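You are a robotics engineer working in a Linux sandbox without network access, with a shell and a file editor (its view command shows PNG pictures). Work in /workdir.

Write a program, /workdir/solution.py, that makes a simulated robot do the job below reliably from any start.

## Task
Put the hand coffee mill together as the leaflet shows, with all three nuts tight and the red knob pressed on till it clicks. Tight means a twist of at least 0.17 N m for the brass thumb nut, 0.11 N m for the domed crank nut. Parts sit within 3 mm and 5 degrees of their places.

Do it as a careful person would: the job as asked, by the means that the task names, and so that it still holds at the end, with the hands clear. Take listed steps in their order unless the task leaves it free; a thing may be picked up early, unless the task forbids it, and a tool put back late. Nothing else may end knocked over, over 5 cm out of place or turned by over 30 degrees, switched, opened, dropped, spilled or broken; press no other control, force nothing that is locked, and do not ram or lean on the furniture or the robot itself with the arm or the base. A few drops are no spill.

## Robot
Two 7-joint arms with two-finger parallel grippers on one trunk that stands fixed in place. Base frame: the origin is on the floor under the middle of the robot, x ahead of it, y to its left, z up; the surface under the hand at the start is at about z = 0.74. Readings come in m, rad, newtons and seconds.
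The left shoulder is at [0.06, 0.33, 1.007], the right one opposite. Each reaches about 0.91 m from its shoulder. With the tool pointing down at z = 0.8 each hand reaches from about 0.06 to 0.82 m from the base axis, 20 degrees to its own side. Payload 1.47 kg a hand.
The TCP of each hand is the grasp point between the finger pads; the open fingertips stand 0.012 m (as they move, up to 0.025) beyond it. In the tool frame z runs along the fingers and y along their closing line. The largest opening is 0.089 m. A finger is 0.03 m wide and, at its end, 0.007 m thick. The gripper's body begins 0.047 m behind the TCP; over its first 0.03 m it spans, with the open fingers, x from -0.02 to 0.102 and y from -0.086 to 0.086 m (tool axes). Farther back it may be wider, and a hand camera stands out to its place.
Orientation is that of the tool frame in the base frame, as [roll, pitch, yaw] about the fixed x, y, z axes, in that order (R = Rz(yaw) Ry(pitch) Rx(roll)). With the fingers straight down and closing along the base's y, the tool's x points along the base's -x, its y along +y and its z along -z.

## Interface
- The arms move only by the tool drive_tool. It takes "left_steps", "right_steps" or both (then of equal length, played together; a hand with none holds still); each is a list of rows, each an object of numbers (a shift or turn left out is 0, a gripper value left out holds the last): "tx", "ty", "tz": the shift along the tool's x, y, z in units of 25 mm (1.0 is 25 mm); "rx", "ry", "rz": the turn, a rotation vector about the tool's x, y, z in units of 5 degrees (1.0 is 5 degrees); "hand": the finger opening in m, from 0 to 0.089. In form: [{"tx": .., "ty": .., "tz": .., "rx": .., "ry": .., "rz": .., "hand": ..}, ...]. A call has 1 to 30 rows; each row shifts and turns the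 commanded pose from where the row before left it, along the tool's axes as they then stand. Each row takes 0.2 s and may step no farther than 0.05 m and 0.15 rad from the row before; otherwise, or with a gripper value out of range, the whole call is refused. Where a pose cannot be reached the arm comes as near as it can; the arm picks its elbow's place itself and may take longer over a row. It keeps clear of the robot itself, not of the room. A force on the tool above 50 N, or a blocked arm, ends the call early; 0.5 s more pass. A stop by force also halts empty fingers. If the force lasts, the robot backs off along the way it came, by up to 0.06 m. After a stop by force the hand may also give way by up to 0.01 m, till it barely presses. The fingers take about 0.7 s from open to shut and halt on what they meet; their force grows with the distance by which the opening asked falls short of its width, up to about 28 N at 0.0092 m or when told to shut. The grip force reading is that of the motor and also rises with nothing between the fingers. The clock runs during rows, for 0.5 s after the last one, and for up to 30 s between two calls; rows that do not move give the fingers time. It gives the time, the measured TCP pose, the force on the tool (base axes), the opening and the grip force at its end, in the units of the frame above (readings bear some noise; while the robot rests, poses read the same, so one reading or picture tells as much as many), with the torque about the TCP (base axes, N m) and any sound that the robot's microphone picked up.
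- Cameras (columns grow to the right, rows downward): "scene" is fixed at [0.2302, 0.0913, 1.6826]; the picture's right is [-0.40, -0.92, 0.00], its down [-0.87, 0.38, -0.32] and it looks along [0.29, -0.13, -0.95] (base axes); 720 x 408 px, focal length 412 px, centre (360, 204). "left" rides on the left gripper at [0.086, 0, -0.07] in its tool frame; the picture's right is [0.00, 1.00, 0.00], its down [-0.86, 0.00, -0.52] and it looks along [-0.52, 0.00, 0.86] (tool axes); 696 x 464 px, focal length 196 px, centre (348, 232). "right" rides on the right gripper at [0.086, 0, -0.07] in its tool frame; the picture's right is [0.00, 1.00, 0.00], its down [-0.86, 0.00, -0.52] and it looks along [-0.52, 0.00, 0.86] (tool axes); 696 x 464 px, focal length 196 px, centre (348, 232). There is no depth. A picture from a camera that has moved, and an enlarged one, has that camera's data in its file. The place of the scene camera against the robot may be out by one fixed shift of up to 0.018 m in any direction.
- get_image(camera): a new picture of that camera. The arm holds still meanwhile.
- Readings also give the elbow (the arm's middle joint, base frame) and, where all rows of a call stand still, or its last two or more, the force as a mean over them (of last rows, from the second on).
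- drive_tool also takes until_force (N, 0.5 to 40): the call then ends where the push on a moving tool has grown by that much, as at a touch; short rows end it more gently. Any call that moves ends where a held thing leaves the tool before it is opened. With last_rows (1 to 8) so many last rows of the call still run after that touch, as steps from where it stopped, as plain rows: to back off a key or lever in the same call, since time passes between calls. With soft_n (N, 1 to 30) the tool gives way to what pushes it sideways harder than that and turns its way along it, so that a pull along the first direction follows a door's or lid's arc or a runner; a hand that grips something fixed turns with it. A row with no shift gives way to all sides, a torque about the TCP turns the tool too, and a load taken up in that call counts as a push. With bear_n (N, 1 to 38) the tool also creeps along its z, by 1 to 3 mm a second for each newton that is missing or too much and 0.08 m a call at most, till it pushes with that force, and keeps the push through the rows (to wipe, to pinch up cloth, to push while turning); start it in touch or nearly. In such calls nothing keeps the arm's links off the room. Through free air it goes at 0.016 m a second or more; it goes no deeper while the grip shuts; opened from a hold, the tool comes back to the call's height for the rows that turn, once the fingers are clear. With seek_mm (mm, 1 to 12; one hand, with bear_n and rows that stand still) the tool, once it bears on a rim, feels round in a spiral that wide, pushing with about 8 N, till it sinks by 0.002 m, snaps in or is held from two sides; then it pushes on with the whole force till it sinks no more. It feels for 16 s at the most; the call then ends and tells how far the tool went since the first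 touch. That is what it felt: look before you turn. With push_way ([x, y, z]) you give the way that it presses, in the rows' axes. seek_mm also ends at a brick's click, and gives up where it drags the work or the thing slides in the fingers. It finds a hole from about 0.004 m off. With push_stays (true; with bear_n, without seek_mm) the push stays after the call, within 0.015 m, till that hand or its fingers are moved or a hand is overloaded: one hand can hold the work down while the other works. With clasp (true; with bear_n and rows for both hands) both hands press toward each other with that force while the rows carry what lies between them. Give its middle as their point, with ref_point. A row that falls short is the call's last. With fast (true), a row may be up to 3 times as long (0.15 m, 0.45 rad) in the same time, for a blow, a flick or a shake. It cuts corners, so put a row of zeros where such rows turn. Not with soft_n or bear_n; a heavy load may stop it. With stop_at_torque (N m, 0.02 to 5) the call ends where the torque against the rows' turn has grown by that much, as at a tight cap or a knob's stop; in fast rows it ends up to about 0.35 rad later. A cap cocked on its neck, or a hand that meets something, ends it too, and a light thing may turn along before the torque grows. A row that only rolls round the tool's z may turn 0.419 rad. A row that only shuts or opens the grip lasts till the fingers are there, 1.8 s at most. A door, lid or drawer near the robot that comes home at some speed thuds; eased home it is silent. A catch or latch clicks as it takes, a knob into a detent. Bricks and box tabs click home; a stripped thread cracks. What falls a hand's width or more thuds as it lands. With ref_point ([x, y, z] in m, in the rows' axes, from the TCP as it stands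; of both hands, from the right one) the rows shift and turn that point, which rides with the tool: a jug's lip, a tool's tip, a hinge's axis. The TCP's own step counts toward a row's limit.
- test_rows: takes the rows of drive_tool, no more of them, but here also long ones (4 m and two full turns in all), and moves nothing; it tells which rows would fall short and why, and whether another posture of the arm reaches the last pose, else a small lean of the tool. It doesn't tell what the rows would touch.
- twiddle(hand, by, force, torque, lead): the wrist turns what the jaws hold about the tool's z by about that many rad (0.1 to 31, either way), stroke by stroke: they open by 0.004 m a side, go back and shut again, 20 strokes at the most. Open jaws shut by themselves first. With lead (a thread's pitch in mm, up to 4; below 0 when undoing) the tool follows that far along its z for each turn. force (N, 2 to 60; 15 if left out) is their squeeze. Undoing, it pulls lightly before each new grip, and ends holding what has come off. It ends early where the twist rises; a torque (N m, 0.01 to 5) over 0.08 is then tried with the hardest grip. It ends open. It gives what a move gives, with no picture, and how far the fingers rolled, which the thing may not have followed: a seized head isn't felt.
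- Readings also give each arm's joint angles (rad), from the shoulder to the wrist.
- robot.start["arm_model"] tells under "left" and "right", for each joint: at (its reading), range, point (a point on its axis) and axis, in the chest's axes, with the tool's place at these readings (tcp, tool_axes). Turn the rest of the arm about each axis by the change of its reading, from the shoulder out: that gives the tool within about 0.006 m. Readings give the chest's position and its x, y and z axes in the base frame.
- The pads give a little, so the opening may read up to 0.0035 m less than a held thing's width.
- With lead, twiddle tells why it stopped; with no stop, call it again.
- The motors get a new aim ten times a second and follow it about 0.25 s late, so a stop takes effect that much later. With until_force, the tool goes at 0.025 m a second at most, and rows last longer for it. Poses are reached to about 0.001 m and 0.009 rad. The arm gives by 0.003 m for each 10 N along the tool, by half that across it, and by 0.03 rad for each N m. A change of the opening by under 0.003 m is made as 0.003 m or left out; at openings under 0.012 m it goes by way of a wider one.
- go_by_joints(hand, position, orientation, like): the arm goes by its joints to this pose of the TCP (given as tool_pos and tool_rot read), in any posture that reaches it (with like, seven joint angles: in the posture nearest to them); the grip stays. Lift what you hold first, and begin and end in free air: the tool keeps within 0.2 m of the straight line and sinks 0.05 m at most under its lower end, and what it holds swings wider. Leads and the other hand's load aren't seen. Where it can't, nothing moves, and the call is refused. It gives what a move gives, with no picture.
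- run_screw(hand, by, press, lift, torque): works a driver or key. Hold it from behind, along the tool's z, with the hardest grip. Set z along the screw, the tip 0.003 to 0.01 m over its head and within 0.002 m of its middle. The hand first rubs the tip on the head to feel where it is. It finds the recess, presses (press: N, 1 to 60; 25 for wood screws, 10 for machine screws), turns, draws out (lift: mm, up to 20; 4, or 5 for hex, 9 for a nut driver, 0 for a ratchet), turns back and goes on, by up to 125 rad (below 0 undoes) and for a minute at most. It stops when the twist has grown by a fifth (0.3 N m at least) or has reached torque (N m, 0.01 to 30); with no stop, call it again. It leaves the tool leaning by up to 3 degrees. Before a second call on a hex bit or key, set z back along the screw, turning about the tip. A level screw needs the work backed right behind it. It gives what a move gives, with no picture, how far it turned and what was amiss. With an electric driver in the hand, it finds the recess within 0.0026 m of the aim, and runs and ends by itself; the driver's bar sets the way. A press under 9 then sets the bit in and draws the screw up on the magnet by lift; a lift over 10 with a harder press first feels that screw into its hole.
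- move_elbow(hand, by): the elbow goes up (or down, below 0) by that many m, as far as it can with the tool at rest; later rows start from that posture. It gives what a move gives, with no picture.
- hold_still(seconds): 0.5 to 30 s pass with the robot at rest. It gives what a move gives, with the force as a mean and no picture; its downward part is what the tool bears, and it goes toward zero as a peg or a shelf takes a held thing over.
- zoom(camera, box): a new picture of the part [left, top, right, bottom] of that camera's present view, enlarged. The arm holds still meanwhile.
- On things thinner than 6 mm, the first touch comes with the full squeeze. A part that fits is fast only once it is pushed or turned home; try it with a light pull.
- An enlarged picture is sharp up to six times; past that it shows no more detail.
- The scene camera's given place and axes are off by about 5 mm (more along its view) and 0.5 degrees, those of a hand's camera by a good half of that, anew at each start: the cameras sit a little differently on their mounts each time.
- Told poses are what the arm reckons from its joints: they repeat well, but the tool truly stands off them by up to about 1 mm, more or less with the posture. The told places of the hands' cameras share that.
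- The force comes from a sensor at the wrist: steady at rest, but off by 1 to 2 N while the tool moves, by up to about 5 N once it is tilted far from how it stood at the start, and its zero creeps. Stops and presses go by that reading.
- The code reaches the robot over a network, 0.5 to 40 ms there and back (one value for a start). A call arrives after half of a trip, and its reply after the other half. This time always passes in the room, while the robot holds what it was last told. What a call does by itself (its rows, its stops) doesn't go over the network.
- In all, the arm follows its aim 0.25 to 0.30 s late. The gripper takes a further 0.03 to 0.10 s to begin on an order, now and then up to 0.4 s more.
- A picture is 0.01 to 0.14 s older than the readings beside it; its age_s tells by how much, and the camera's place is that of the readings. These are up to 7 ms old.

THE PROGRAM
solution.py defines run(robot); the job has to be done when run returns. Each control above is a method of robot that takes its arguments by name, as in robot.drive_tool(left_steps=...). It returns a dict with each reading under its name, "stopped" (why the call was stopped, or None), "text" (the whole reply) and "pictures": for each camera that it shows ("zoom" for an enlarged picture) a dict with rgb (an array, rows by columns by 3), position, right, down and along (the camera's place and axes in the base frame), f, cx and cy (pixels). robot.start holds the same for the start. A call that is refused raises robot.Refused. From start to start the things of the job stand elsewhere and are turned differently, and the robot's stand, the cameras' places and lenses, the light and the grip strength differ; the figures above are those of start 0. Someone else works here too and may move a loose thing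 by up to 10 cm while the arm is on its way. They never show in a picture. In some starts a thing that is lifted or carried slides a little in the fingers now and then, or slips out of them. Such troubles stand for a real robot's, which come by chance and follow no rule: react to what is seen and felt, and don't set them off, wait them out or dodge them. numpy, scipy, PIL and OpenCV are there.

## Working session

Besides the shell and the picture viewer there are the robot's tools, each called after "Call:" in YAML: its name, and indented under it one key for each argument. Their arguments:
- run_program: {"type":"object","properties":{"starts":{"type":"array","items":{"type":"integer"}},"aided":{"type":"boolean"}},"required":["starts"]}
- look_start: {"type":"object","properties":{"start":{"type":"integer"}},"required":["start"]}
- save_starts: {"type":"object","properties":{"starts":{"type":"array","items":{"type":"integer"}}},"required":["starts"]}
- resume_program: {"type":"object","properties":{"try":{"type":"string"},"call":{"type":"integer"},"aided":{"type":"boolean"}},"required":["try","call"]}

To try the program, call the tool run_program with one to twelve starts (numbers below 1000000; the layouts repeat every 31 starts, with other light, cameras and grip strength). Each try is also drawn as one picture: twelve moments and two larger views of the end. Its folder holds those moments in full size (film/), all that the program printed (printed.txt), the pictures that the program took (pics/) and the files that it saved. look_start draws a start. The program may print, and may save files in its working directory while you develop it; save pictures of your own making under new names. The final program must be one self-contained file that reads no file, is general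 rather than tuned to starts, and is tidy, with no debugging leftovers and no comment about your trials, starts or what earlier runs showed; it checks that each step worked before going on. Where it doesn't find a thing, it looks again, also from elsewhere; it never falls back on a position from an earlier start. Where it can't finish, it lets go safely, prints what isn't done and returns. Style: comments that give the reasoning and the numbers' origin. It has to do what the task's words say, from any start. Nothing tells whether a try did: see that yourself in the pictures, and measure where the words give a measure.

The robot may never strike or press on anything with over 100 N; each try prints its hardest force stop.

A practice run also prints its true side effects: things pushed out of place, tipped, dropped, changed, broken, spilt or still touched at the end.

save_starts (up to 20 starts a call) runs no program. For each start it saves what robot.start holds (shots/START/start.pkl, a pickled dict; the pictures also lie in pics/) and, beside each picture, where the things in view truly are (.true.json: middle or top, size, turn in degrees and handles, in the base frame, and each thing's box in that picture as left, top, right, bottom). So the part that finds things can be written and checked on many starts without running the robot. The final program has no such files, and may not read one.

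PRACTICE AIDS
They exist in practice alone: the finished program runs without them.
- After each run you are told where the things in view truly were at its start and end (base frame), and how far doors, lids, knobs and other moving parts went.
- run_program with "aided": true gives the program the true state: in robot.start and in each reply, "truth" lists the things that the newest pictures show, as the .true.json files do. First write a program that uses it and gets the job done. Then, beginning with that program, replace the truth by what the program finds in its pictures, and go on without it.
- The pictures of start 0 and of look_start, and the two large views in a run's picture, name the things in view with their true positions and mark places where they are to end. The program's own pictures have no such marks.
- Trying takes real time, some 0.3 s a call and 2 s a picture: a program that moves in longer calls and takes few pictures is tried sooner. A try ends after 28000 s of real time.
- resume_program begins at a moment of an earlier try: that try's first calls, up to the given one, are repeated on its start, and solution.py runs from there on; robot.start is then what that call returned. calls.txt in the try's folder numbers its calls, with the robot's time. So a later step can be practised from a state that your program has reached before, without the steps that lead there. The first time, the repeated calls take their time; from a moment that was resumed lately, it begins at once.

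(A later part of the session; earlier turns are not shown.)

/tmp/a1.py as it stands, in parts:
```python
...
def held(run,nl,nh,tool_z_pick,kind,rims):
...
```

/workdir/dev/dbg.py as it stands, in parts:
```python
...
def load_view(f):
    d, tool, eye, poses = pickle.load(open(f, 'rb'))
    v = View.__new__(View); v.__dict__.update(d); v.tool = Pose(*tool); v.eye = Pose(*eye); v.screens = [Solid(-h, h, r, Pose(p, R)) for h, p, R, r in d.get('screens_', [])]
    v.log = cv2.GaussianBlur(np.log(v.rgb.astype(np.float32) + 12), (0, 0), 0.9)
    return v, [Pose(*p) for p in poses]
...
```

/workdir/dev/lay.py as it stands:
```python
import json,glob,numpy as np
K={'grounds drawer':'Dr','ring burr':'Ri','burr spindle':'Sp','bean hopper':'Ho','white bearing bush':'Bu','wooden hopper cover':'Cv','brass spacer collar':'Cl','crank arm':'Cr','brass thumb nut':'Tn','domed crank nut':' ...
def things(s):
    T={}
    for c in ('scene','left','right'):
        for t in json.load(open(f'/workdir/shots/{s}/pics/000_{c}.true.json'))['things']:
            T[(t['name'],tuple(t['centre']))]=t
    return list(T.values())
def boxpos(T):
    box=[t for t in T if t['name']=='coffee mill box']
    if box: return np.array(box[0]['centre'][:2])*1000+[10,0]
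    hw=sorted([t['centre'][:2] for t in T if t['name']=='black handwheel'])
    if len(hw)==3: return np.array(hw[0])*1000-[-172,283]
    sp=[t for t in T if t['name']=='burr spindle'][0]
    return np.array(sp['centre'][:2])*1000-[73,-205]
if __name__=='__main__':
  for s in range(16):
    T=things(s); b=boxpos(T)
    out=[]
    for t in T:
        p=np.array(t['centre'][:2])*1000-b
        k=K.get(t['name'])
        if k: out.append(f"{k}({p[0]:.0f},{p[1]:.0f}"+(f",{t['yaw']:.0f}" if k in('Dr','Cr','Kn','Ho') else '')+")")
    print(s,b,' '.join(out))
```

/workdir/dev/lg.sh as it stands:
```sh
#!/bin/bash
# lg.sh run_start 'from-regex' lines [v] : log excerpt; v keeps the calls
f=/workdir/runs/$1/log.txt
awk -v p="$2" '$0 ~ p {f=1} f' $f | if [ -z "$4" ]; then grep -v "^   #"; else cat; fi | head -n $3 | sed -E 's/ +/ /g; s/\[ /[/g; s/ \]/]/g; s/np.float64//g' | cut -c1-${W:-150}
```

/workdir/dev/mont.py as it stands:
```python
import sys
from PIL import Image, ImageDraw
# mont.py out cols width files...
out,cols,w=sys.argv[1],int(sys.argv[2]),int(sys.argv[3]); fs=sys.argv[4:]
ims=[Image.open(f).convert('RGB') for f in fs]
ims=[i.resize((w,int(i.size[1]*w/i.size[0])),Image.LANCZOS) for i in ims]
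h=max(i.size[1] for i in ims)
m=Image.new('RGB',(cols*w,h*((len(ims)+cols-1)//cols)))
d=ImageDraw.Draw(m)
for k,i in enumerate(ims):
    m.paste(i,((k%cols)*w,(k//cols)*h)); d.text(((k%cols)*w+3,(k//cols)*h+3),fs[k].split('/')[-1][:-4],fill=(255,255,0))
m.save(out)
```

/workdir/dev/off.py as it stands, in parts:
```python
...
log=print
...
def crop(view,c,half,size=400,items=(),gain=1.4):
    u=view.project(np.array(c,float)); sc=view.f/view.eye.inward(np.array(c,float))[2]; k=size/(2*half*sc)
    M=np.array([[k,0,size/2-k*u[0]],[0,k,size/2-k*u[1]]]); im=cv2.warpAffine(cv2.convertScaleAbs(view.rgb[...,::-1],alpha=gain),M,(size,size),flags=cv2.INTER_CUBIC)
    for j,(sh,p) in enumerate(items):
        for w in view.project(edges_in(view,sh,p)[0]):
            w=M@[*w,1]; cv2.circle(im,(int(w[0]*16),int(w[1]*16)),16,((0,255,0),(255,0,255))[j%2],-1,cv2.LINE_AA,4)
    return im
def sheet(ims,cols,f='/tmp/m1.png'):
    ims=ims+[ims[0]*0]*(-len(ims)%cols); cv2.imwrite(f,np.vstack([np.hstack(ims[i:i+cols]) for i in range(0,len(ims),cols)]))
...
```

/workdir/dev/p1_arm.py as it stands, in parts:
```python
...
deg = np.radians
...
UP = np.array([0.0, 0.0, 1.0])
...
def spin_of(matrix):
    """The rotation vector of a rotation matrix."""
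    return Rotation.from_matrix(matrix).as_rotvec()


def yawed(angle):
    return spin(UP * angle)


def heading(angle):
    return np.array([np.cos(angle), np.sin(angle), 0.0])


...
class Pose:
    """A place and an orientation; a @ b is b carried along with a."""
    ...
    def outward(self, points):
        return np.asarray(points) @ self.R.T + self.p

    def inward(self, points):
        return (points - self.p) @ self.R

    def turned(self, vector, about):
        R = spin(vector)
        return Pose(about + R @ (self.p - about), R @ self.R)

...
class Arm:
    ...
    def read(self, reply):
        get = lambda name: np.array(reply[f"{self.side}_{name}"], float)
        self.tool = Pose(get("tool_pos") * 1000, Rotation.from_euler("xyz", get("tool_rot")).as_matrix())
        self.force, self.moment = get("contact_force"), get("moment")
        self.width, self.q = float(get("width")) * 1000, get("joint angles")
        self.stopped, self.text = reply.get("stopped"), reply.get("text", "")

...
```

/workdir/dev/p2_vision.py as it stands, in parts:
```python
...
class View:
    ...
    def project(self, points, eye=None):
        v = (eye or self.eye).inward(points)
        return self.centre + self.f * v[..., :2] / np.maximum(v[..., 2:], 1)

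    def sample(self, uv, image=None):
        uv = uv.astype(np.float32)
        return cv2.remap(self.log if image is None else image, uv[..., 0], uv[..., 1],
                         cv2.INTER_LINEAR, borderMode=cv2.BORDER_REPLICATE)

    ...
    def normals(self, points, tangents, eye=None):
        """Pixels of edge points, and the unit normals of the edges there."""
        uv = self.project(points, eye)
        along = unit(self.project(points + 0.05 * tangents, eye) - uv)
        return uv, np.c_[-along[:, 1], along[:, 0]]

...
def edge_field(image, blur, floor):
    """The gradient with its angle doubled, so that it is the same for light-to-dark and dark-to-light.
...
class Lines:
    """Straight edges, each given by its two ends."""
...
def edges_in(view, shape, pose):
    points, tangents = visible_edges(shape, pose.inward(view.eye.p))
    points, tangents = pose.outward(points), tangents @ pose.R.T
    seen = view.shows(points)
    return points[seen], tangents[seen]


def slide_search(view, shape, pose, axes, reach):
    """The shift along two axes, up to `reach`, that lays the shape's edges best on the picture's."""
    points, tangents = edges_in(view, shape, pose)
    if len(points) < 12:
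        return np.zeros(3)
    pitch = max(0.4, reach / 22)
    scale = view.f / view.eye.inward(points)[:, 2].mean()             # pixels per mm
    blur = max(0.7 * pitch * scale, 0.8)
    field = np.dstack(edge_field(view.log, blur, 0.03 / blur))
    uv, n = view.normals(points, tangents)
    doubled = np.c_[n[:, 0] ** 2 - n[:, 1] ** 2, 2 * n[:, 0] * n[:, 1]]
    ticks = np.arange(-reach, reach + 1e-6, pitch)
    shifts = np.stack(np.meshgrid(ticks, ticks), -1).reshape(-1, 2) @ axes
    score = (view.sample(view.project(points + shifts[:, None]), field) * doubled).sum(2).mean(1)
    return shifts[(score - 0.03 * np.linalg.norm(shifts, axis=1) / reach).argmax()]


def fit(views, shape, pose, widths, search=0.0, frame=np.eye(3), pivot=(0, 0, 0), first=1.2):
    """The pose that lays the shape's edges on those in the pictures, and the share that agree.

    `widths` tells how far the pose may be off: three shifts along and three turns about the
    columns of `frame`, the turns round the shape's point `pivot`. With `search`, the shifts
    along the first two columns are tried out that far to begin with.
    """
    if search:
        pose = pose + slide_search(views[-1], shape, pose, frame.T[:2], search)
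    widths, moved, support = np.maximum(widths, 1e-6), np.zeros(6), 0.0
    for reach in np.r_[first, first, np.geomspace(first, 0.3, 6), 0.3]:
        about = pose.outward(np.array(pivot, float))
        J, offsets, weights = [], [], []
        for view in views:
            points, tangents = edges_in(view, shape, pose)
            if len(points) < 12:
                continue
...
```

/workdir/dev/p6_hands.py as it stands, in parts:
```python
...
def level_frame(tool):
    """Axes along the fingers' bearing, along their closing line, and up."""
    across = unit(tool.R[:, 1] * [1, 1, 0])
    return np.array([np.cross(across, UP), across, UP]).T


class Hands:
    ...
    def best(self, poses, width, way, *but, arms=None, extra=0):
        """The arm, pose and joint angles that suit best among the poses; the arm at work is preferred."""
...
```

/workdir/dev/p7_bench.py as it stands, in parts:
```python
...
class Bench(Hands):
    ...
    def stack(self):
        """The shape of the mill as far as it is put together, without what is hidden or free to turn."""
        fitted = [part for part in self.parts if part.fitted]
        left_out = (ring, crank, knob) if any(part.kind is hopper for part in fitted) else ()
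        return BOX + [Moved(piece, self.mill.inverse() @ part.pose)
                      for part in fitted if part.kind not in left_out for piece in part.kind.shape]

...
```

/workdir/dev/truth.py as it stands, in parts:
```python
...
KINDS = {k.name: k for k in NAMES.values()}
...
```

```bash
cd /workdir; grep -v "^   T" runs/040_start40/log.txt | sed -E 's/ +/ /g; s/\[ /[/g; s/ \]/]/g; s/ F\[.*//' | cut -c1-170
```

```text
 #1 t4.3 r go_by 0 p[462.5 -40.4 1041.2]
asked [0.62 0.05 0. 1.77 0. 1.32 0.75] got [0.79 0.05 -0.17 1.77 0.01 1.32 0.74]
 #2 t8.0 r go_by 0 p[602.2 -137.6 1153.]
asked [0.4 -0.02 0. 2.46 0.15 -0.83 -0.09] got [2.28 -0.96 -1.31 2.34 0.56 -1.19 -1.31]
 #3 t11.5 r go_by 0 p[462.4 -41. 1040.8]
asked [0.62 0.05 0. 1.77 0. 1.32 0.75] got [0.81 0.05 -0.19 1.77 0.01 1.32 0.74]
 #4 t15.0 r go_by 0 p[621.4 -131. 1083.6]
asked [0.39 0.22 0. 2.42 0.12 -1.03 -0.05] got [1.51 1.21 -1.7 2.38 -0.32 -1.15 1.4]
 #5 t18.8 r go_by 0 p[461.7 -40.9 1041.9]
asked [0.62 0.05 0. 1.77 0. 1.32 0.75] got [0.71 0.05 -0.09 1.77 0.01 1.31 0.75]
 #6 t25.6 r drive 30 p[642.3 -71.8 1047.4]
 #7 t27.9 r drive 9 p[621.5 -130. 1083.2]
rows 39 asked [0.39 0.22 0. 2.42 0.12 -1.03 -0.05] got [0.57 0.22 -0.2 2.43 0.1 -1.02 0.] err [-0.04 0.6 -0.37]
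 #8 t30.9 r drive 12 p[652.7 -119.3 974.]
rows 12 asked [0.38 0.61 -0. 2.25 0.09 -1.25 -0.02] got [0.52 0.62 -0.17 2.25 0.09 -1.24 0.07] err [0.06 0.25 0.43]
 #9 t34.6 r drive 16 p[602.1 -137.7 1154.1]
rows 16 asked [0.4 -0.02 0. 2.46 0.15 -0.83 -0.09] got [0.56 -0.02 -0.16 2.46 0.15 -0.83 -0.1] err [0.35 -0.07 0.53]
 #10 t41.2 r drive 30 p[514.4 -22.7 1033.5]
 #11 t43.1 r drive 6 p[462.1 -40.5 1041.9]
rows 36 asked [0.62 0.05 0. 1.77 0. 1.32 0.75] got [0.67 0.05 -0.04 1.77 0. 1.32 0.76] err [0.28 0.28 0.7]
 #12 t49.7 r drive 30 p[485.9 26.3 995.5]
 #13 t50.9 r drive 3 p[491.4 32. 991.1]
rows 33 asked [0.55 0.35 0. 1.54 0.39 1.35 -1.89] got [0.46 0.38 0.11 1.51 0.35 1.37 -1.84] err [3.21 -0.66 -0.43]
 #14 t57.5 r drive 30 p[471.7 -2.7 1005.4]
 #15 t59.6 r drive 8 p[464.3 -10.1 1012.8]
rows 38 asked [0.7 -0. 0. 1.96 -0.1 1.01 0.49] got [0.71 -0. -0.01 1.96 -0.09 1.01 0.49] err [0. 0.2 0.06]
 #16 t65.7 r drive 27 p[554. -111.2 1006.5]
rows 27 asked [0.28 0.1 0. 1.87 0.42 1.07 -1.4] got [0.42 0.11 -0.14 1.87 0.43 1.07 -1.41] err [0.55 0.45 0.12]
 #17 t72.3 r drive 30 p[489.7 -201.2 997.8]
 #18 t75.7 r drive 14 p[472.8 -252.2 1011.5]
rows 44 asked [0.37 -0.11 -0. 2.05 -0.35 1.34 2.01] got [0.42 -0.11 -0.05 2.05 -0.35 1.34 2.02] err [0.36 0.89 -0.75]
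 #19 t82.3 r drive 30 p[502.4 -228.1 1005.1]
 #20 t88.8 r drive 30 p[539.5 -202.1 1011.2]
 #21 t91.5 r drive 11 p[552.2 -201.7 1018.4]
rows 71 asked [-0. 0.71 0. 1.01 0.54 2.09 -2.39] got [-0.2 0.72 0.36 1.03 0.37 2.03 -2.28] err [-0.4 0.16 -0.42]
 #22 t98.3 r drive 30 p[536.7 -165.6 964.1]
 #23 t104.8 r drive 30 p[545.6 -110.7 1002.6]
rows 60 asked [0.69 0.8 -0. 0.91 -0.58 2.08 2.34] got [1.04 0.9 -0.76 0.94 -0.14 1.98 2.1] err [-0.09 -0.13 0.45]
 #24 t111.5 r drive 30 p[545.6 -209.5 970.8]
 #25 t118.0 r drive 30 p[516.1 -240.3 1005.]
 #26 t123.0 r drive 22 p[488.6 -259.4 1030.6]
rows 82 asked [-0.13 -0.19 0. 2.16 0.64 1.24 -1.8] got [0.27 -0.21 -0.36 2.17 0.57 1.2 -1.75] err [-0.74 0.05 0.72]
 #27 t129.6 r drive 30 p[578.6 -287.2 1020.1]
 #28 t131.1 r drive 5 p[597.6 -286.8 1022.7]
rows 35 asked [0.11 0.05 -0. 1.89 -0.08 1. 0.36] got [0.25 0.04 -0.15 1.89 -0.07 1. 0.35] err [-0.07 -0.66 0.41]
 #29 t137.7 r drive 30 p[570.9 -93.3 1016.8]
 #30 t140.1 r drive 16 p[550.4 -46.1 1021.3]
rows 46 asked [0.89 0.64 -0. 1.09 -0.64 1.83 2.11] got [0.85 0.54 -0.13 1.23 -0.5 1.66 1.77] err [27.24 -44.52 -6.14]
 #31 t143.2 r drive 13 p[488.9 -122.1 1039.4]
rows 13 asked [0.69 0.5 -0. 1.24 -0.45 2.01 2.46] got [0.87 0.5 -0.27 1.25 -0.36 1.97 2.37] err [1.34 -0.91 -0.84]
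 #32 t149.8 r drive 30 p[505.4 -63.3 984.4]
 #33 t155.8 r drive 27 p[534.5 -25. 995.2]
rows 57 asked [0.47 0.19 0. 1.78 0.32 1.05 -1.24] got [0.25 0.2 0.24 1.78 0.27 1.04 -1.21] err [0.01 -0.48 -0.13]
 #34 t160.2 r drive 19 p[372.3 -1.5 1049.9]
rows 19 asked [0.59 -0.19 0. 2.1 0.54 1.18 -1.57] got [0.28 -0.2 0.27 2.09 0.59 1.22 -1.61] err [0.28 -0.83 1.]
 #35 t164.4 r drive 18 p[424.3 -298.4 1030.6]
rows 18 asked [-0.33 -0.52 0. 2.5 0.82 1.22 -1.8] got [-0.07 -0.53 -0.21 2.51 0.72 1.14 -1.72] err [0.31 -0.88 -1.06]
 #36 t167.8 r drive 14 p[426.5 -224.9 1031.4]
rows 14 asked [-0.19 -0.3 0. 2.32 0.84 1.41 -2.05] got [0.09 -0.3 -0.25 2.33 0.79 1.36 -2.] err [0.39 -0.23 0.25]
 #37 t172.4 r go_by 0 p[390.8 -131.2 1052.1]
asked [0.83 -0.51 -0. 2.41 -0.62 1.12 1.47] got [0.78 -0.52 0.04 2.41 -0.6 1.1 1.45]
 #38 t176.7 r go_by 0 p[356.5 -64.5 1053.2]
asked [0.35 -0.47 0. 2.43 0.87 1.15 -1.71] got [0.35 -0.47 0. 2.43 0.86 1.15 -1.71]
 #39 t181.8 r go_by 0 p[528.5 -213.8 1041.2]
asked [0.57 0.23 -0. 1.65 -0.65 1.66 2.14] got [0.58 0.23 -0.02 1.66 -0.65 1.65 2.14]
 #40 t183.1 r go_by 0 p[366.2 -10.2 993.]
asked [0.99 -0.1 -0. 2.11 -0.43 1.19 1.82] got [0.95 -0.09 0.05 2.1 -0.42 1.2 1.81]
 #41 t185.0 r go_by 0 p[537.1 -237.9 1012.1]
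asked [0.25 0.33 -0. 1.46 -0.11 1.69 2.83] got [0.26 0.33 -0.02 1.46 -0.11 1.69 2.83]
 #42 t187.3 r go_by 0 p[463.2 -262.6 1030.8]
asked [0.28 -0.51 0.11 2.51 -0.69 0.87 1.4] got [0.26 -0.51 0.13 2.51 -0.68 0.86 1.39]
 #43 t190.4 r go_by 0 p[526.4 -149.2 1049.4]
asked [0.66 -0.36 -0.31 2.45 0.39 0.36 -0.67] got [0.68 -0.36 -0.33 2.45 0.36 0.36 -0.66]
 #44 t193.0 r go_by 0 p[442.8 -109.6 995.3]
asked [0.38 0.04 0. 1.9 0.28 1.41 -2.28] got [0.51 0.04 -0.13 1.9 0.28 1.41 -2.28]
 #45 t194.6 r go_by 0 p[419.2 -274.8 1000.2]
asked [-0.23 -0.42 0. 2.46 0.71 1.22 -1.89] got [-0.21 -0.42 -0.02 2.46 0.71 1.22 -1.89]
 #46 t196.7 r go_by 0 p[384.2 -168. 1014.]
asked [0.41 -0.73 -0.05 2.69 0.28 0.76 -0.65] got [0.42 -0.74 -0.05 2.69 0.27 0.76 -0.64]
```

```bash
cd /workdir; grep -E "^   #(12|13|29|30|31|2|4) " runs/040_start40/log.txt | cut -c1-700; grep -h "REFUSED" runs/03[0-9]*/log.txt | sort | uniq -c; grep -hoE "(fell short|falls short|could not|cannot)[^;]*" runs/039*/log.txt | sort | uniq -c | head
```

```text
   #2 t8.0 r go_by 0  p[ 602.2 -137.6 1153. ] F[0.5, 0.4, 0.6] M[-0.06, 0.03, -0.02] w88.9
   #4 t15.0 r go_by 0  p[ 621.4 -131.  1083.6] F[0.7, 0.3, 0.5] M[-0.05, 0.01, 0.0] w88.9
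   #12 t49.7 r drive 30  p[485.9  26.3 995.5] F[1.4, 1.3, 0.1] M[-0.11, 0.15, -0.09] w88.9
   #13 t50.9 r drive 3  p[491.4  32.  991.1] F[8.4, 4.5, -0.6] M[-0.45, 0.87, -0.55] w88.9
   #29 t137.7 r drive 30  p[ 570.9  -93.3 1016.8] F[0.4, -0.1, -0.4] M[-0.02, 0.03, -0.07] w88.9
   #30 t140.1 r drive 16  p[ 550.4  -46.1 1021.3] F[0.3, 0.1, -0.2] M[-0.04, 0.01, -0.08] w88.9 right hand out of reach, approached as far as the arm can: row 9 (row 9: the arm would meet the other arm; short by 0.006 m and 0.035 rad)
   #31 t143.2 r drive 13  p[ 488.9 -122.1 1039.4] F[0.2, -0.4, -0.5] M[0.0, 0.02, -0.08] w88.9
      4 REFUSED it found no way there; nothing moved
```

```bash
cd /workdir; W=170 dev/lg.sh 039_start40 '== put the crank' 62; grep -h "^after" runs/039*/log.txt | sed -E 's/ +/ /g; s/\[ /[/g; s/ \]/]/g' | sort | cut -c1-80 | awk '{printf "%s | ", $0} NR%3==0 {print ""}'
```

```text
== put the crank on call 372 clock 625.8 real 1171 cpu 97
hexagon 28.607724308801185 [0.11 0.15 0.08 0.07 0.09 0.08 0.12 0.15 0.15 0.14 0.12 0.12 0.11 0.14 0.12 0.11 0.14 0.11 0.1 0.1]
plan crank 6.5 ('left', 30, 129)
look crank [449.54 132.54 740.] [-1.51 -0.31 0.] 0.1 sup 0.73 colour 0.98
look crank [449.76 132.78 740.] [0.21 0.24 0.] -0.0 sup 0.73 colour 0.84
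 T crank arm [419. 154. 814.] 144.0 [102. 25. 27.]
gauge crank [-0.22 0.04 0.39] [-0.17 13.51 0.45] sup 0.73
 T crank arm [661. -19. 1004.] -31.0 [102. 25. 27.]
 T crank arm [674. -27. 955.] -31.0 [102. 25. 27.]
gauge crank [0.41 -0.06 -0.4] [-0.21 -21.04 1.83] sup 0.79
mill [666.29 -34.39 740.] [-0.95 0.17 -0.] -0.2 sup 0.62
 T crank arm [699. -54. 947.] -31.0 [102. 25. 27.]
 T crank arm [699. -54. 941.] -31.0 [102. 25. 27.]
 T crank arm [699. -54. 923.] -31.0 [102. 25. 27.]
insert crank 0 [0. 0. 0.] short 9.9 [-0.3 -0.4 0.6]
insert crank 1 [0. 0. 0.] short 9.6 [-0.4 -0.5 0.6]
insert crank 2 [0. 0.8 0.] short 9.8 [-0.1 -0.7 0.9]
insert crank 3 [-0.69 0.4 0.] short 9.9 [-0.3 -0.5 0.7]
insert crank 4 [-0.69 -0.4 0.] short 9.8 [0. 0. 0.7]
 T burr spindle [666. -35. 860.] -46.0 [28. 28. 128.]
insert crank 5 [-0. -0.8 0.] short 9.8 [-0.3 0.2 0.7]
insert crank 6 [0.69 -0.4 0.] short 9.9 [-0.4 0. 0.7]
insert crank 7 [0.69 0.4 0.] short 9.9 [-0.2 -0.4 0.8]
 T crank arm [699. -52. 924.] -31.0 [102. 25. 27.]
insert crank 8 [0. 1.7 0.] short 11.2 [-0.5 0. 0.8]
 T crank arm [697. -54. 924.] -31.0 [102. 25. 27.]
insert crank 9 [-1.2 1.2 0.] short 10.9 [-0.2 -0.2 0.8]
insert crank 10 [-1.7 0. 0.] short 11.1 [-0.2 -0.1 0.7]
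 T crank arm [697. -56. 925.] -31.0 [102. 25. 27.]
insert crank 11 [-1.2 -1.2 0.] short 11.0 [-0.2 0. 0.7]
 T crank arm [699. -56. 924.] -31.0 [102. 25. 27.]
insert crank 12 [-0. -1.7 0.] short 10.9 [-0.4 -0.2 0.8]
insert crank 13 [1.2 -1.2 0.] short 10.9 [-0.2 -0.1 0.5]
 T crank arm [701. -55. 923.] -32.0 [102. 25. 27.]
insert crank 14 [1.7 -0. 0.] short 10.9 [-0.1 0. 0.6]
 T brass spacer collar [666. -35. 894.] -96.0 [32. 32. 10.]
insert crank 15 [1.2 1.2 0.] short 10.9 [-0.1 0. 0.4]
TROUBLE put the crank on the crank does not go in
 T crank arm [700. -54. 983.] -32.0 [102. 25. 27.]
 T crank arm [563. -25. 1026.] 15.0 [102. 25. 27.]
mill? [667.01 -32.89 740.] 1.7 match 0.40 sup 0.40
 T crank arm [383. 81. 812.] 135.0 [102. 25. 27.]
 T crank arm [384. 81. 763.] 135.0 [102. 25. 27.]
 T crank arm [384. 81. 754.] 135.0 [102. 25. 27.]
== put the crank on call 429 clock 708.2 real 1358 cpu 105
hexagon 14.277222362040195 [0.2 0.24 0.22 0.23 0.38 0.34 0.32 0.23 0.21 0.24 0.22 0.26 0.28 0.22 0.21 0.26 0.24 0.27 0.26 0.23]
plan crank 6.5 ('left', 30, 165)
look crank [410.06 54. 740.] [-0.24 -0.76 0.] -0.3 sup 0.74 colour 0.96
look crank [410. 54.28 740.] [-0.07 0.27 0.] 0.1 sup 0.74 colour 0.96
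 T crank arm [384. 81. 813.] 135.0 [102. 25. 27.]
gauge crank [-0.31 0. 0.5] [1.57 14.01 3.44] sup 0.77
 T crank arm [645. -42. 1004.] -46.0 [102. 25. 27.]
 T crank arm [657. -50. 954.] -46.0 [102. 25. 27.]
gauge crank [0.2 -0.04 -0.22] [-0.05 -6.21 -1.53] sup 0.79
mill [666.69 -33.86 740.] [-0.32 -0.97 -0.] 1.8 sup 0.54
 T crank arm [693. -62. 947.] -46.0 [102. 25. 27.]
 T crank arm [693. -62. 940.] -46.0 [102. 25. 27.]
 T crank arm [693. -62. 912.] -46.0 [102. 25. 27.]
insert crank 0 [0. 0. 0.] short -0.2 [0.3 -0.1 1.4]
 T crank arm [694. -63. 910.] -46.0 [102. 25. 27.]
after crank [0.48 -0.27 -1.34] sup 0.56
== tighten the domed nut call 451 clock 743.6 real 1428 cpu 111
after bush [-0.1 -0.01 1.46] sup 0.85 | after bush [-0.55 0.07 -0.14] sup 0.90 | after collar [0.12 0.34 -0.95] sup 0.68 | 
after collar [0.15 -0.21 -0.86] sup 0.69 | after cover [-0.32 0.32 -0.54] sup 0.68 | after cover [0.19 -0.22 0.09] sup 0.64 | 
after crank [-0.13 0.06 -0.98] sup 0.55 | after crank [0.48 -0.27 -1.34] sup 0.56 | after domed nut [0.12 -0.38 0.16] sup 0.77 | 
after domed nut [0.68 0.21 0.33] sup 0.80 | after hopper [1.01 0.35 0.55] sup 0.63 | after hopper [1.28 -0.29 0.57] sup 0.68 | 
after hopper [1.28 0.1 0.18] sup 0.58 | after ring burr [-0.22 -0.29 -1.13] sup 0.46 | after ring burr [-0.44 0.11 -0.66] sup 0.67 | 
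after ring burr [0.45 0.11 0.42] sup 0.74 | after ring burr [0.89 -0.33 0.39] sup 0.58 | after ring burr [1.22 0.25 -0.16] sup 0.80 | 
after spindle [-0.23 -0.58 0.28] sup 0.73 | after spindle [-0.36 0.09 1.81] sup 0.56 | after spindle [-0.38 0.21 1.75] sup 0.52 | 
after spindle [0.05 0.33 0.15] sup 0.53 | after spindle [0.27 0.15 2.76] sup 0.54 | after thumb nut [-0.07 -0.42 0.84] sup 0.73 | 
after thumb nut [-0.35 0.22 0.24] sup 0.75 | after thumb nut [-0.8 -0.71 -0.69] sup 0.84 | after thumb nut [-0.82 0.74 0.93] sup 0.80 | 
after thumb nut [0.1 -0.73 0.51] sup 0.87 | 
```

```bash
cd /workdir; ls runs/0*/ov/*hex.jpg; grep -h "^hexagon" runs/0*/log.txt | cut -c1-140; cat > dev/t9.py <<'EOF'
from off import *
fs=sorted(glob.glob('/workdir/runs/0*/ov/*hex.pkl'))[-6:]
ims=[]
for f in fs:
    v,P=load_view(f)
    H=[Lines(*[(5.8 * heading(k * np.pi / 3), 5.8 * heading((k + 1) * np.pi / 3)) for k in range(6)])]
    ims.append(crop(v,P[0].p,11,420,[(H,P[0])] if P else (),gain=1.1)); print(f,v.f, v.eye.p-P[0].p)
sheet(ims,3)
EOF
cd dev; python3 t9.py
```

```text
runs/025_start0/ov/007_hex.jpg
runs/025_start0/ov/008_hex.jpg
runs/025_start0/ov/013_hex.jpg
runs/039_start31/ov/107_hex.jpg
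runs/039_start40/ov/094_hex.jpg
runs/039_start40/ov/102_hex.jpg
hexagon -15.323905876013752 [0.12 0.05 0.1  0.11 0.11 0.13 0.15 0.16 0.1  0.06 0.07 0.1  0.08 0.12 0.19 0.2  0.15 0.14 0.15 0.09]
hexagon 28.607724308801185 [0.11 0.15 0.08 0.07 0.09 0.08 0.12 0.15 0.15 0.14 0.12 0.12 0.11 0.14 0.12 0.11 0.14 0.11 0.1  0.1 ]
hexagon 14.277222362040195 [0.2  0.24 0.22 0.23 0.38 0.34 0.32 0.23 0.21 0.24 0.22 0.26 0.28 0.22 0.21 0.26 0.24 0.27 0.26 0.23]Traceback (most recent call last):
  File "/workdir/dev/t9.py", line 7, in <module>
    ims.append(crop(v,P[0].p,11,420,[(H,P[0])] if P else (),gain=1.1)); print(f,v.f, v.eye.p-P[0].p)
                      ~^^^
IndexError: list index out of range
```

View /tmp/m1.png

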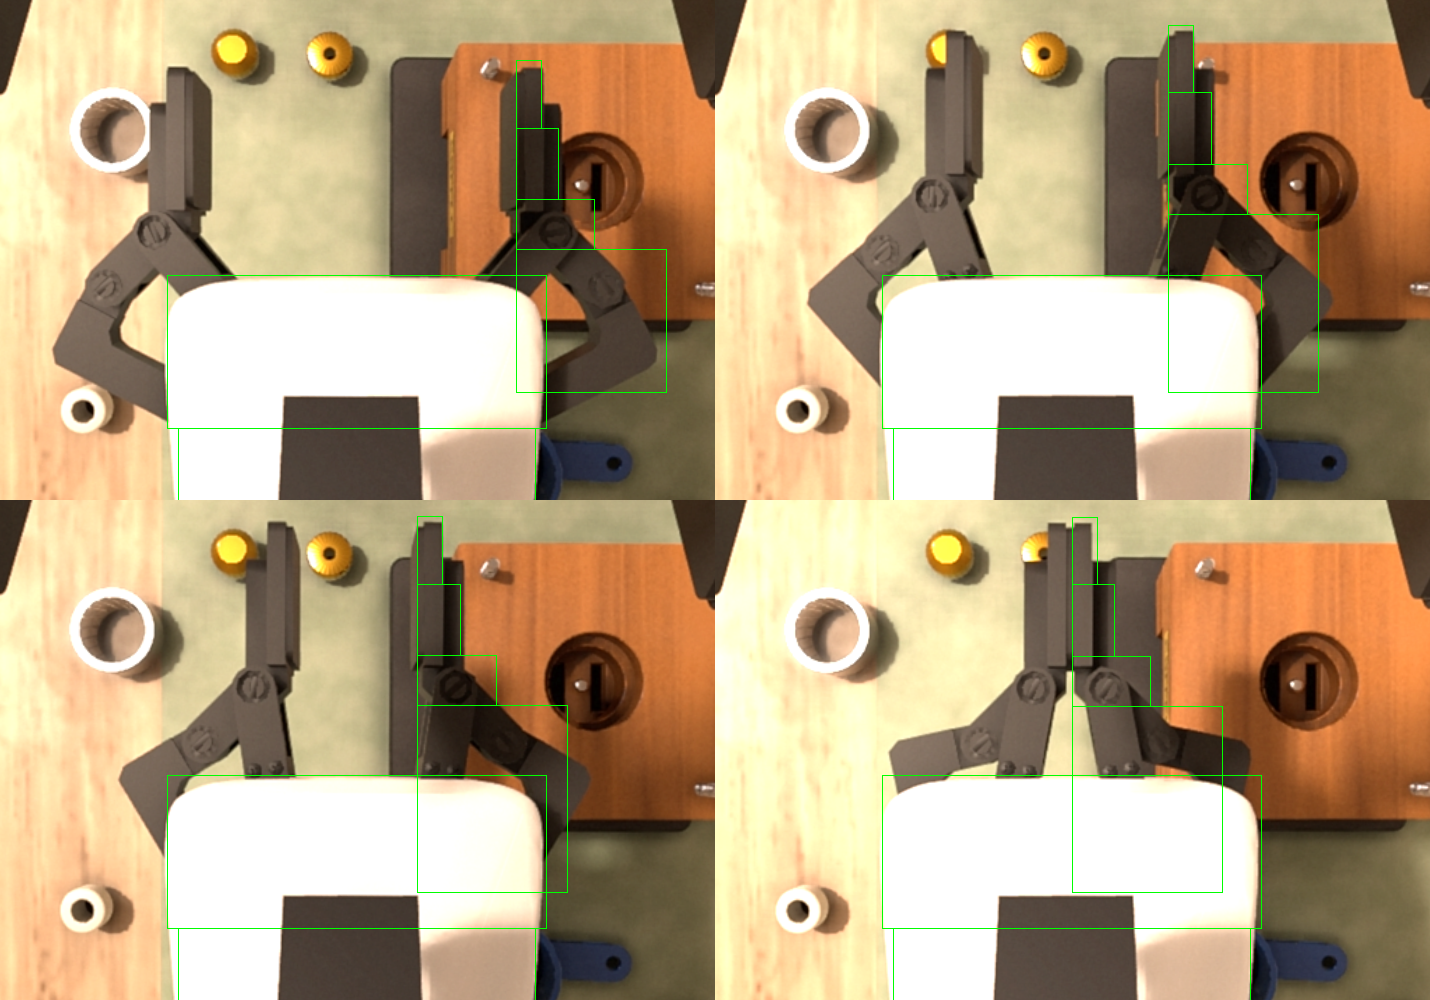

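```bash
cd /workdir; cat > dev/t9.py <<'EOF'
from off import *
fs=sorted(glob.glob('/workdir/runs/039*/ov/*hex.pkl'))
ims=[];im2=[]
for f in fs:
    v,P=load_view(f)
    H=[Lines(*[(5.8 * heading(k * np.pi / 3), 5.8 * heading((k + 1) * np.pi / 3)) for k in range(6)])]
    ims.append(crop(v,P[0].p,11,380,[(H,P[0])],gain=1.1)); im2.append(crop(v,P[0].p,11,380,gain=1.1)); print(f,v.f, v.eye.p-P[0].p)
sheet(ims+im2,3)
EOF
cd dev; python3 t9.py
```

```text
/workdir/runs/039_start31/ov/107_hex.pkl 1168.0 [ -1.13   0.35 138.18]
/workdir/runs/039_start40/ov/094_hex.pkl 1168.0 [  0.05  -1.48 132.5 ]
/workdir/runs/039_start40/ov/102_hex.pkl 1168.0 [  0.92   2.11 138.  ]
```

View /tmp/m1.png

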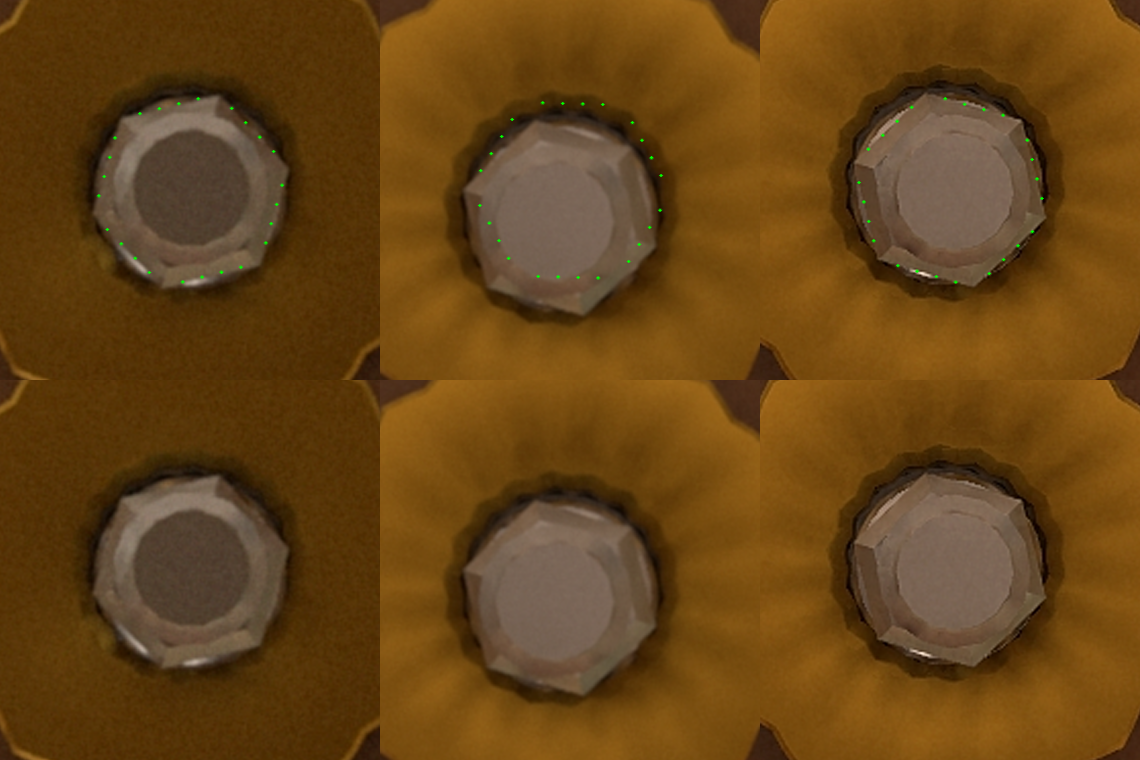

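```bash
cd /workdir/dev; python3 - <<'EOF'
import re
s=open('p2_vision.py').read()
a=s.index('def slide_search'); b=s.index('def fit(')
s=s[:a]+'''def slide_search(view, shape, poses, axes, reach):
    """Scores and poses, best first: each pose shifted along two axes to where its edges match best."""
    pitch = max(0.3, reach / 16)
    blur = max(0.7 * pitch * view.f / view.eye.inward(poses[0].p)[2], 0.8)        # pixels
    field = np.dstack(edge_field(view.log, blur, 0.03 / blur))
    ticks = np.arange(-reach, reach + 1e-6, pitch)
    shifts = np.stack(np.meshgrid(ticks, ticks), -1).reshape(-1, 2) @ axes
    results = [(0.0, poses[0])]
    for pose in poses:
        points, tangents = edges_in(view, shape, pose)
        if len(points) >= 12:
            every = len(points) // 150 + 1
            _, n = view.normals(points[::every], tangents[::every])
            doubled = np.c_[n[:, 0] ** 2 - n[:, 1] ** 2, 2 * n[:, 0] * n[:, 1]]
            score = (view.sample(view.project(points[::every] + shifts[:, None]), field) * doubled).sum(2).mean(1)
            score -= 0.03 * np.linalg.norm(shifts, axis=1) / reach
            results.append((score.max(), pose + shifts[score.argmax()]))
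    return sorted(results, key=lambda result: -result[0])


'''+s[b:]
s=s.replace("pose = pose + slide_search(views[-1], shape, pose, frame.T[:2], search)","pose = slide_search(views[-1], shape, [pose], frame.T[:2], search)[0][1]")
open('p2_vision.py','w').write(s)
EOF
cat > t9.py <<'EOF'
from off import *
fs=sorted(glob.glob('/workdir/runs/039*/ov/*hex.pkl'))
def hexa(r,z): 
    c=[r*heading(k*np.pi/3)+z*UP for k in range(7)]; return list(zip(c,c[1:]))
ims=[]
for R in (5.9,6.1,6.3):
  H=[Lines(*hexa(R,-1)*2)]
  for f in fs:
    v,P=load_view(f); t=time.time()
    res=slide_search(v,H,[Pose(P[0].p,yawed(y)) for y in deg(np.arange(0,60,3))],np.eye(3)[:2],3)
    pose,sup=fit([v],H,res[0][1],[1,1,0,0,0,.05],first=0.4)
    print(R,[(round(float(s),2),round(np.degrees(p.yaw))) for s,p in res[:8]],np.degrees(pose.yaw).round(1),round(sup,2),round(time.time()-t,2))
    if R==6.1: ims.append(crop(v,P[0].p,11,380,[(H,pose)],gain=1.1))
sheet(ims,3)
EOF
python3 t9.py
```

```text
5.9 [(0.88, 48), (0.88, 45), (0.87, 42), (0.86, 39), (0.83, 51), (0.79, 36), (0.75, 54), (0.74, 57)] 47.0 0.38 0.2
5.9 [(0.9, 12), (0.89, 15), (0.88, 9), (0.88, 18), (0.84, 21), (0.82, 6), (0.75, 24), (0.72, 3)] 11.7 0.69 0.24
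5.9 [(0.91, 15), (0.9, 12), (0.9, 18), (0.89, 9), (0.86, 21), (0.83, 6), (0.8, 24), (0.75, 3)] 14.4 0.92 0.21
6.1 [(0.89, 48), (0.89, 45), (0.89, 39), (0.87, 42), (0.86, 36), (0.85, 51), (0.82, 54), (0.78, 33)] 45.3 0.71 0.19
6.1 [(0.91, 12), (0.91, 9), (0.91, 15), (0.89, 18), (0.87, 21), (0.87, 6), (0.85, 24), (0.79, 3)] 12.9 0.79 0.2
6.1 [(0.91, 15), (0.9, 6), (0.9, 9), (0.9, 12), (0.9, 18), (0.87, 21), (0.85, 24), (0.81, 3)] 15.6 0.88 0.19
6.3 [(0.88, 48), (0.87, 39), (0.87, 36), (0.87, 51), (0.87, 45), (0.87, 42), (0.82, 54), (0.82, 33)] 50.7 0.83 0.19
6.3 [(0.88, 15), (0.88, 9), (0.87, 18), (0.87, 12), (0.87, 6), (0.86, 21), (0.86, 24), (0.8, 3)] 14.1 0.75 0.19
6.3 [(0.9, 6), (0.88, 21), (0.88, 18), (0.87, 9), (0.87, 15), (0.86, 24), (0.86, 12), (0.82, 3)] 6.9 0.88 0.2
```

```bash
cd /workdir/dev; cat > t9.py <<'EOF'
from off import *
import re
rng=np.random.default_rng(0)
def gauge(view,kind,guess,frame):
    pivot=(*kind.spot,kind.floor+6); about=guess.outward(np.array(pivot))
    turns=[frame@[0,pitch,yaw] for pitch in (0,-.08,.08,-.17,.17) for yaw in ((0,-.04,.04,-.08,.08) if kind.folds<=2 else (0,))]
    slid=slide_search(view,kind.shape,[guess.turned(t,about) for t in turns],frame.T[[0,2]],8)
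    fits=[fit([view],kind.shape,p,[2,.4,1.5,.005,.04,.04*(kind.folds<=2)],frame=frame,pivot=pivot) for p in [guess]+[p for _,p in slid[:3]]]
    k=np.argmax([s+.04*(i==0) for i,(_,s) in enumerate(fits)])
    return fits[k],k,[round(float(s),2) for _,s in fits]
for run in ('039_start31','039_start40'):
    names=re.findall(r'^gauge (.*?) \[',open(f'/workdir/runs/{run}/log.txt').read(),re.M)
    for f,n in list(zip(sorted(glob.glob(f'/workdir/runs/{run}/ov/*held.pkl')),names))[1::2]:
        v,P=load_view(f); k=KINDS[n]; frame=level_frame(v.tool); ref=P[0]; out=[]; t=time.time()
        for trial in range(4):
            g=ref if trial==0 else ref.turned(frame@[0,rng.uniform(-.12,.12),rng.uniform(-.07,.07)*(k.folds<=2)],ref.outward(np.array([*k.spot,k.floor+6])))+frame@[rng.uniform(-4,4),0,rng.uniform(0,6)]
            (p,s),i,ss=gauge(v,k,g,frame); d=(p.p-ref.p)@frame; a=np.degrees(spin_of(p.R@ref.R.T)@frame)
            out.append(f'{i}:{d[0]:.1f},{d[2]:.1f} {a[1]:.0f},{a[2]:.0f} s{s:.2f}')
        print(f[-12:-9],n[:7].ljust(7),' | '.join(out),'%.1fs'%((time.time()-t)/4))
EOF
python3 t9.py
```

```text
018 drawer  0:0.1,-0.2 1,0 s0.54 | 3:-1.3,-4.6 5,-0 s0.53 | 3:-0.6,-2.7 3,-0 s0.53 | 1:1.1,2.6 -3,0 s0.45 0.5s
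024 ring bu 0:0.0,-0.1 -0,0 s0.74 | 2:-0.0,-0.1 0,-0 s0.74 | 1:0.0,-0.0 0,-0 s0.74 | 1:-0.0,0.0 0,-0 s0.76 0.3s
030 spindle 0:0.0,-0.9 0,-0 s0.68 | 2:2.6,3.0 -2,0 s0.69 | 1:2.3,2.4 -2,0 s0.70 | 1:-0.1,0.9 -0,-0 s0.65 0.3s
036 hopper  2:2.2,-0.7 -2,-2 s0.76 | 1:1.8,-0.5 -2,-3 s0.76 | 1:1.9,-0.7 -2,-3 s0.78 | 2:1.3,-0.7 -1,-3 s0.75 0.9s
049 hopper  0:0.0,0.0 -0,0 s0.83 | 1:0.0,0.1 -0,0 s0.82 | 1:0.0,0.0 -0,0 s0.83 | 1:0.0,0.0 -0,0 s0.85 0.9s
055 thumb n 0:0.1,-0.2 -0,-0 s0.82 | 1:0.1,0.1 -0,-0 s0.82 | 2:-0.0,-0.1 0,-0 s0.81 | 2:0.2,-0.1 -1,-0 s0.83 0.2s
070 thumb n 0:-0.1,-0.1 0,0 s0.79 | 0:-0.1,0.4 0,0 s0.77 | 3:-0.1,0.1 0,-0 s0.78 | 1:-0.0,0.3 -0,0 s0.78 0.2s
092 bush    0:-0.0,-0.0 0,0 s0.87 | 3:-0.0,-0.2 0,-0 s0.86 | 1:0.0,0.0 -0,0 s0.87 | 3:-0.1,-0.1 0,-0 s0.87 0.2s
098 cover   0:0.0,-0.0 -0,-0 s0.77 | 1:0.1,-0.3 -1,-0 s0.81 | 2:0.1,-0.3 -1,-0 s0.81 | 1:0.1,-0.3 -1,-0 s0.79 0.2s
104 collar  0:0.3,-0.9 -1,-0 s0.48 | 0:0.9,-0.3 -6,-0 s0.48 | 2:-0.9,0.9 4,-0 s0.52 | 3:-1.1,0.7 6,0 s0.57 0.2s
111 crank   0:0.0,-0.1 -0,0 s0.70 | 2:0.3,-0.4 -1,-0 s0.73 | 1:0.0,-0.3 1,0 s0.73 | 1:0.2,-0.3 -1,-0 s0.74 0.7s
117 domed n 0:0.0,0.0 -0,0 s0.77 | 0:-0.2,0.4 1,0 s0.77 | 3:-0.1,-0.1 1,0 s0.80 | 1:-0.0,-0.0 0,0 s0.79 0.2s
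024 drawer  0:-0.2,-0.5 1,0 s0.54 | 2:0.7,2.4 -2,0 s0.57 | 3:0.7,2.5 -3,0 s0.58 | 3:0.7,2.4 -2,0 s0.56 0.5s
030 ring bu 0:0.0,-0.1 -0,-0 s0.83 | 1:-0.0,0.0 0,-0 s0.81 | 3:-0.3,0.9 1,-0 s0.79 | 0:-0.4,1.1 1,-0 s0.80 0.3s
036 spindle 0:-1.6,0.2 1,0 s0.55 | 1:-1.7,0.5 1,0 s0.53 | 3:1.4,3.3 -1,0 s0.50 | 1:-5.3,0.3 2,0 s0.40 0.2s
042 hopper  0:0.0,-0.0 -0,0 s0.76 | 1:0.1,-0.0 -0,0 s0.77 | 2:0.0,-0.0 -0,-0 s0.77 | 1:0.0,0.0 -0,0 s0.77 0.8s
048 thumb n 3:1.3,-1.5 -3,0 s0.78 | 3:2.7,-1.8 -7,0 s0.78 | 1:2.9,-1.6 -7,-0 s0.77 | 3:1.6,-1.3 -4,0 s0.78 0.2s
063 thumb n 0:0.2,-0.3 -0,0 s0.84 | 3:0.2,-0.4 -0,0 s0.87 | 3:0.1,-0.2 -0,0 s0.85 | 1:0.2,-0.2 -1,0 s0.83 0.2s
078 bush    0:0.0,-0.0 -0,-0 s0.89 | 2:0.1,-0.1 -0,0 s0.89 | 2:0.1,-0.0 -0,0 s0.89 | 0:-0.1,0.0 0,0 s0.89 0.3s
084 cover   0:-0.0,0.0 0,0 s0.90 | 2:-0.1,0.2 0,0 s0.91 | 3:-0.1,0.3 1,0 s0.90 | 1:-0.0,0.0 0,-0 s0.91 0.3s
090 collar  0:0.0,-0.1 0,0 s0.61 | 3:0.5,-0.5 -3,0 s0.63 | 2:0.6,-0.6 -3,0 s0.63 | 0:0.3,-0.1 -2,0 s0.62 0.3s
097 crank   0:-0.0,0.0 0,0 s0.72 | 3:-0.0,-0.3 1,-0 s0.72 | 2:-0.1,-0.7 2,-0 s0.67 | 3:-0.0,0.1 -0,0 s0.72 0.9s
105 crank   0:-0.0,0.0 0,-0 s0.77 | 0:-0.0,0.2 -0,-0 s0.76 | 1:0.0,-0.2 0,0 s0.78 | 3:0.1,-0.4 1,0 s0.77 0.8s
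111 domed n 0:0.0,0.1 -0,0 s0.85 | 2:0.1,-0.0 -0,0 s0.82 | 2:0.1,-0.0 -0,0 s0.83 | 0:-0.4,0.9 0,0 s0.83 0.3s
130 knob    0:0.2,-0.3 0,0 s0.78 | 0:0.1,-0.3 0,-0 s0.79 | 3:0.2,-0.2 0,-0 s0.79 | 3:0.3,-0.3 -0,-0 s0.78 0.3s
144 knob    0:0.0,0.1 0,-0 s0.68 | 1:0.0,0.1 0,-0 s0.67 | 1:0.0,0.1 0,-0 s0.67 | 1:0.0,0.1 0,-0 s0.69 0.2s
```

```bash
cd /workdir; for s in 31 40; do grep -E "^(nut|==|stroke)" runs/039_start$s/log.txt | sed -n '/first thumb/,/bush/p;/domed/,/knob/p' | sed -E 's/ +/ /g; s/\[ /[/g; s/ \]/]/g; s/nut \[//; s/call.*//' | tr '\n' '|' | cut -c1-1500; echo; done; grep -h "stop_at_torque" runs/039_start31/log.txt | grep stopped | head -3 | cut -c1-420; grep -h "as domed" -B1 runs/039*/log.txt | grep -v "^--" | sed -E 's/.*sup (0\.[0-9]+).*/\1/; s/as domed (0\...).*/\1;/' | tr '\n' ' '; python3 dev/mont.py /tmp/m.png 2 696 runs/039_start40/ov/132_mill.jpg runs/039_start40/ov/136_mill.jpg runs/039_start40/ov/145_pin.jpg runs/039_start40/ov/131_wide.jpg
```

```text
== tighten the first thumb nut |stroke left 30.0 [16. -104.] 9.2|-48.19 50.55 97.66] sup 0.86|-48.11 50.48 97.] sup 0.86|-47.99 50.54 95.54] sup 0.82|-48.29 50.5 94.24] sup 0.87|-48. 50.55 92.93] sup 0.89|-48.83 50.45 91.58] sup 0.86|-48.86 50.74 90.71] sup 0.87|-49.06 50.54 90.13] sup 0.89|-48.55 50.96 92.11] sup 0.82|== tighten the second thumb nut |stroke right 30.0 [96. 48.] 4.8|48.08 -48.71 97.2] sup 0.82|47.91 -48.72 96.84] sup 0.85|47.73 -48.87 96.06] sup 0.86|47.6 -48.95 94.94] sup 0.88|46.92 -49.71 93.82] sup 0.87|46.68 -50.08 93.] sup 0.86|46.55 -50.62 91.76] sup 0.90|46.44 -51.1 90.87] sup 0.90|45.89 -50.98 90.49] sup 0.91|46.39 -51.05 91.33] sup 0.77|== put the bush on |== tighten the domed nut |stroke left 30.0 [-16. -96.] 6.2|0.19 -1.56 180.22] sup 0.74|0.56 -1.3 179.63] sup 0.81|0.69 -1.15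 178.57] sup 0.85|1.14 -1.28 177.57] sup 0.82|0.88 -1.07 176.73] sup 0.83|0.87 -1.94 175.95] sup 0.81|0.87 -1.43 175.49] sup 0.77|0.82 -1.06 174.84] sup 0.84|0.87 -1.73 174.02] sup 0.82|1.03 -1.12 173.3] sup 0.84|0.99 -1.03 173.06] sup 0.83|0.12 -1.42 172.71] sup 0.83|0.73 -1.71 175.08] sup 0.45|0.06 -1.7 175.78] sup 0.56|== press the knob on |

== tighten the first thumb nut |stroke left 30.0 [16. -104.] 9.2|-48.55 50.16 97.46] sup 0.91|-48.91 49.62 96.72] sup 0.86|-49.18 50.04 94.91] sup 0.90|-49.22 50. 93.65] sup 0.92|-49.69 50.02 92.12] sup 0.87|-50.06 50.41 90.96] sup 0.86|-50.83 50.9 90.32] sup 0.89|-50.7 50.69 90.4] sup 0.87|-50.68 50.7 91.49] sup 0.91|== tighten the second thumb nut |stroke right 30.0 [96. 48.] 4.8|48.28 -48.92 96.96] sup 0.83|47.92 -49.16 96.63] sup 0.84|47.83 -49.46 95.78] sup 0.85|47.36 -49.83 93.93] sup 0.90|47.02 -50.2 93.13] sup 0.82|46.65 -50.81 92.] sup 0.81|46.35 -51.51 90.01] sup 0.89|46.45 -51.28 90.67] sup 0.83|46.72 -51.19 91.36] sup 0.82|== put the bush on |== tighten the domed nut |stroke left 30.0 [-8. -104.] 6.6|-0.02 0.43 180.2] sup 0.83|-0.24 0.04 178.89] sup 0.86|0.01 0.42 177.64] sup 0.88|0.13 -0.59 176.57] sup 0.82|0.58 0.15 175.61] sup 0.83|0.71 0.49 174.7] sup 0.80|0.64 0.39 173.3] sup 0.75|1.62 0.29 172.53] sup 0.85|0.96 0.03 172.29] sup 0.83|0.45 -0.11 172.2] sup 0.80|0.93 0.05 172.92] sup 0.79|== press the knob on |

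   #259 t470.1 l drive 16 {'stop_at_torque': 0.24} p[613.7  15.6 866.4] F[-0.5, 0.9, 0.9] M[0.01, -0.07, -0.15] w23.0 stopped in row 8 (left hand): the torque grew by the amount asked; the commanded pose is now the measured one
   #263 t474.6 l drive 16 {'stop_at_torque': 0.24} p[612.6  13.2 867. ] F[-0.9, 0.0, 1.6] M[-0.05, 0.03, 0.08] w23.7 stopped in row 4 (left hand): the torque grew by the amount asked; the commanded pose is now the measured one
   #267 t478.0 l drive 16 {'stop_at_torque': 0.24} p[614.2  13.3 867.1] F[-2.6, 1.0, 2.1] M[-0.05, 0.03, -0.02] w23.0 stopped in row 3 (left hand): the torque grew by the amount asked; the commanded pose is now the measured one
0.78 0.58; 0.85 0.52; 0.77 0.66; 0.81 0.68; 0.73 0.48; 0.82 0.51; 0.78 0.61; 0.78 0.55; 0.82 0.53; 0.88 0.65; 0.72 0.63; 0.82 0.58; 
```

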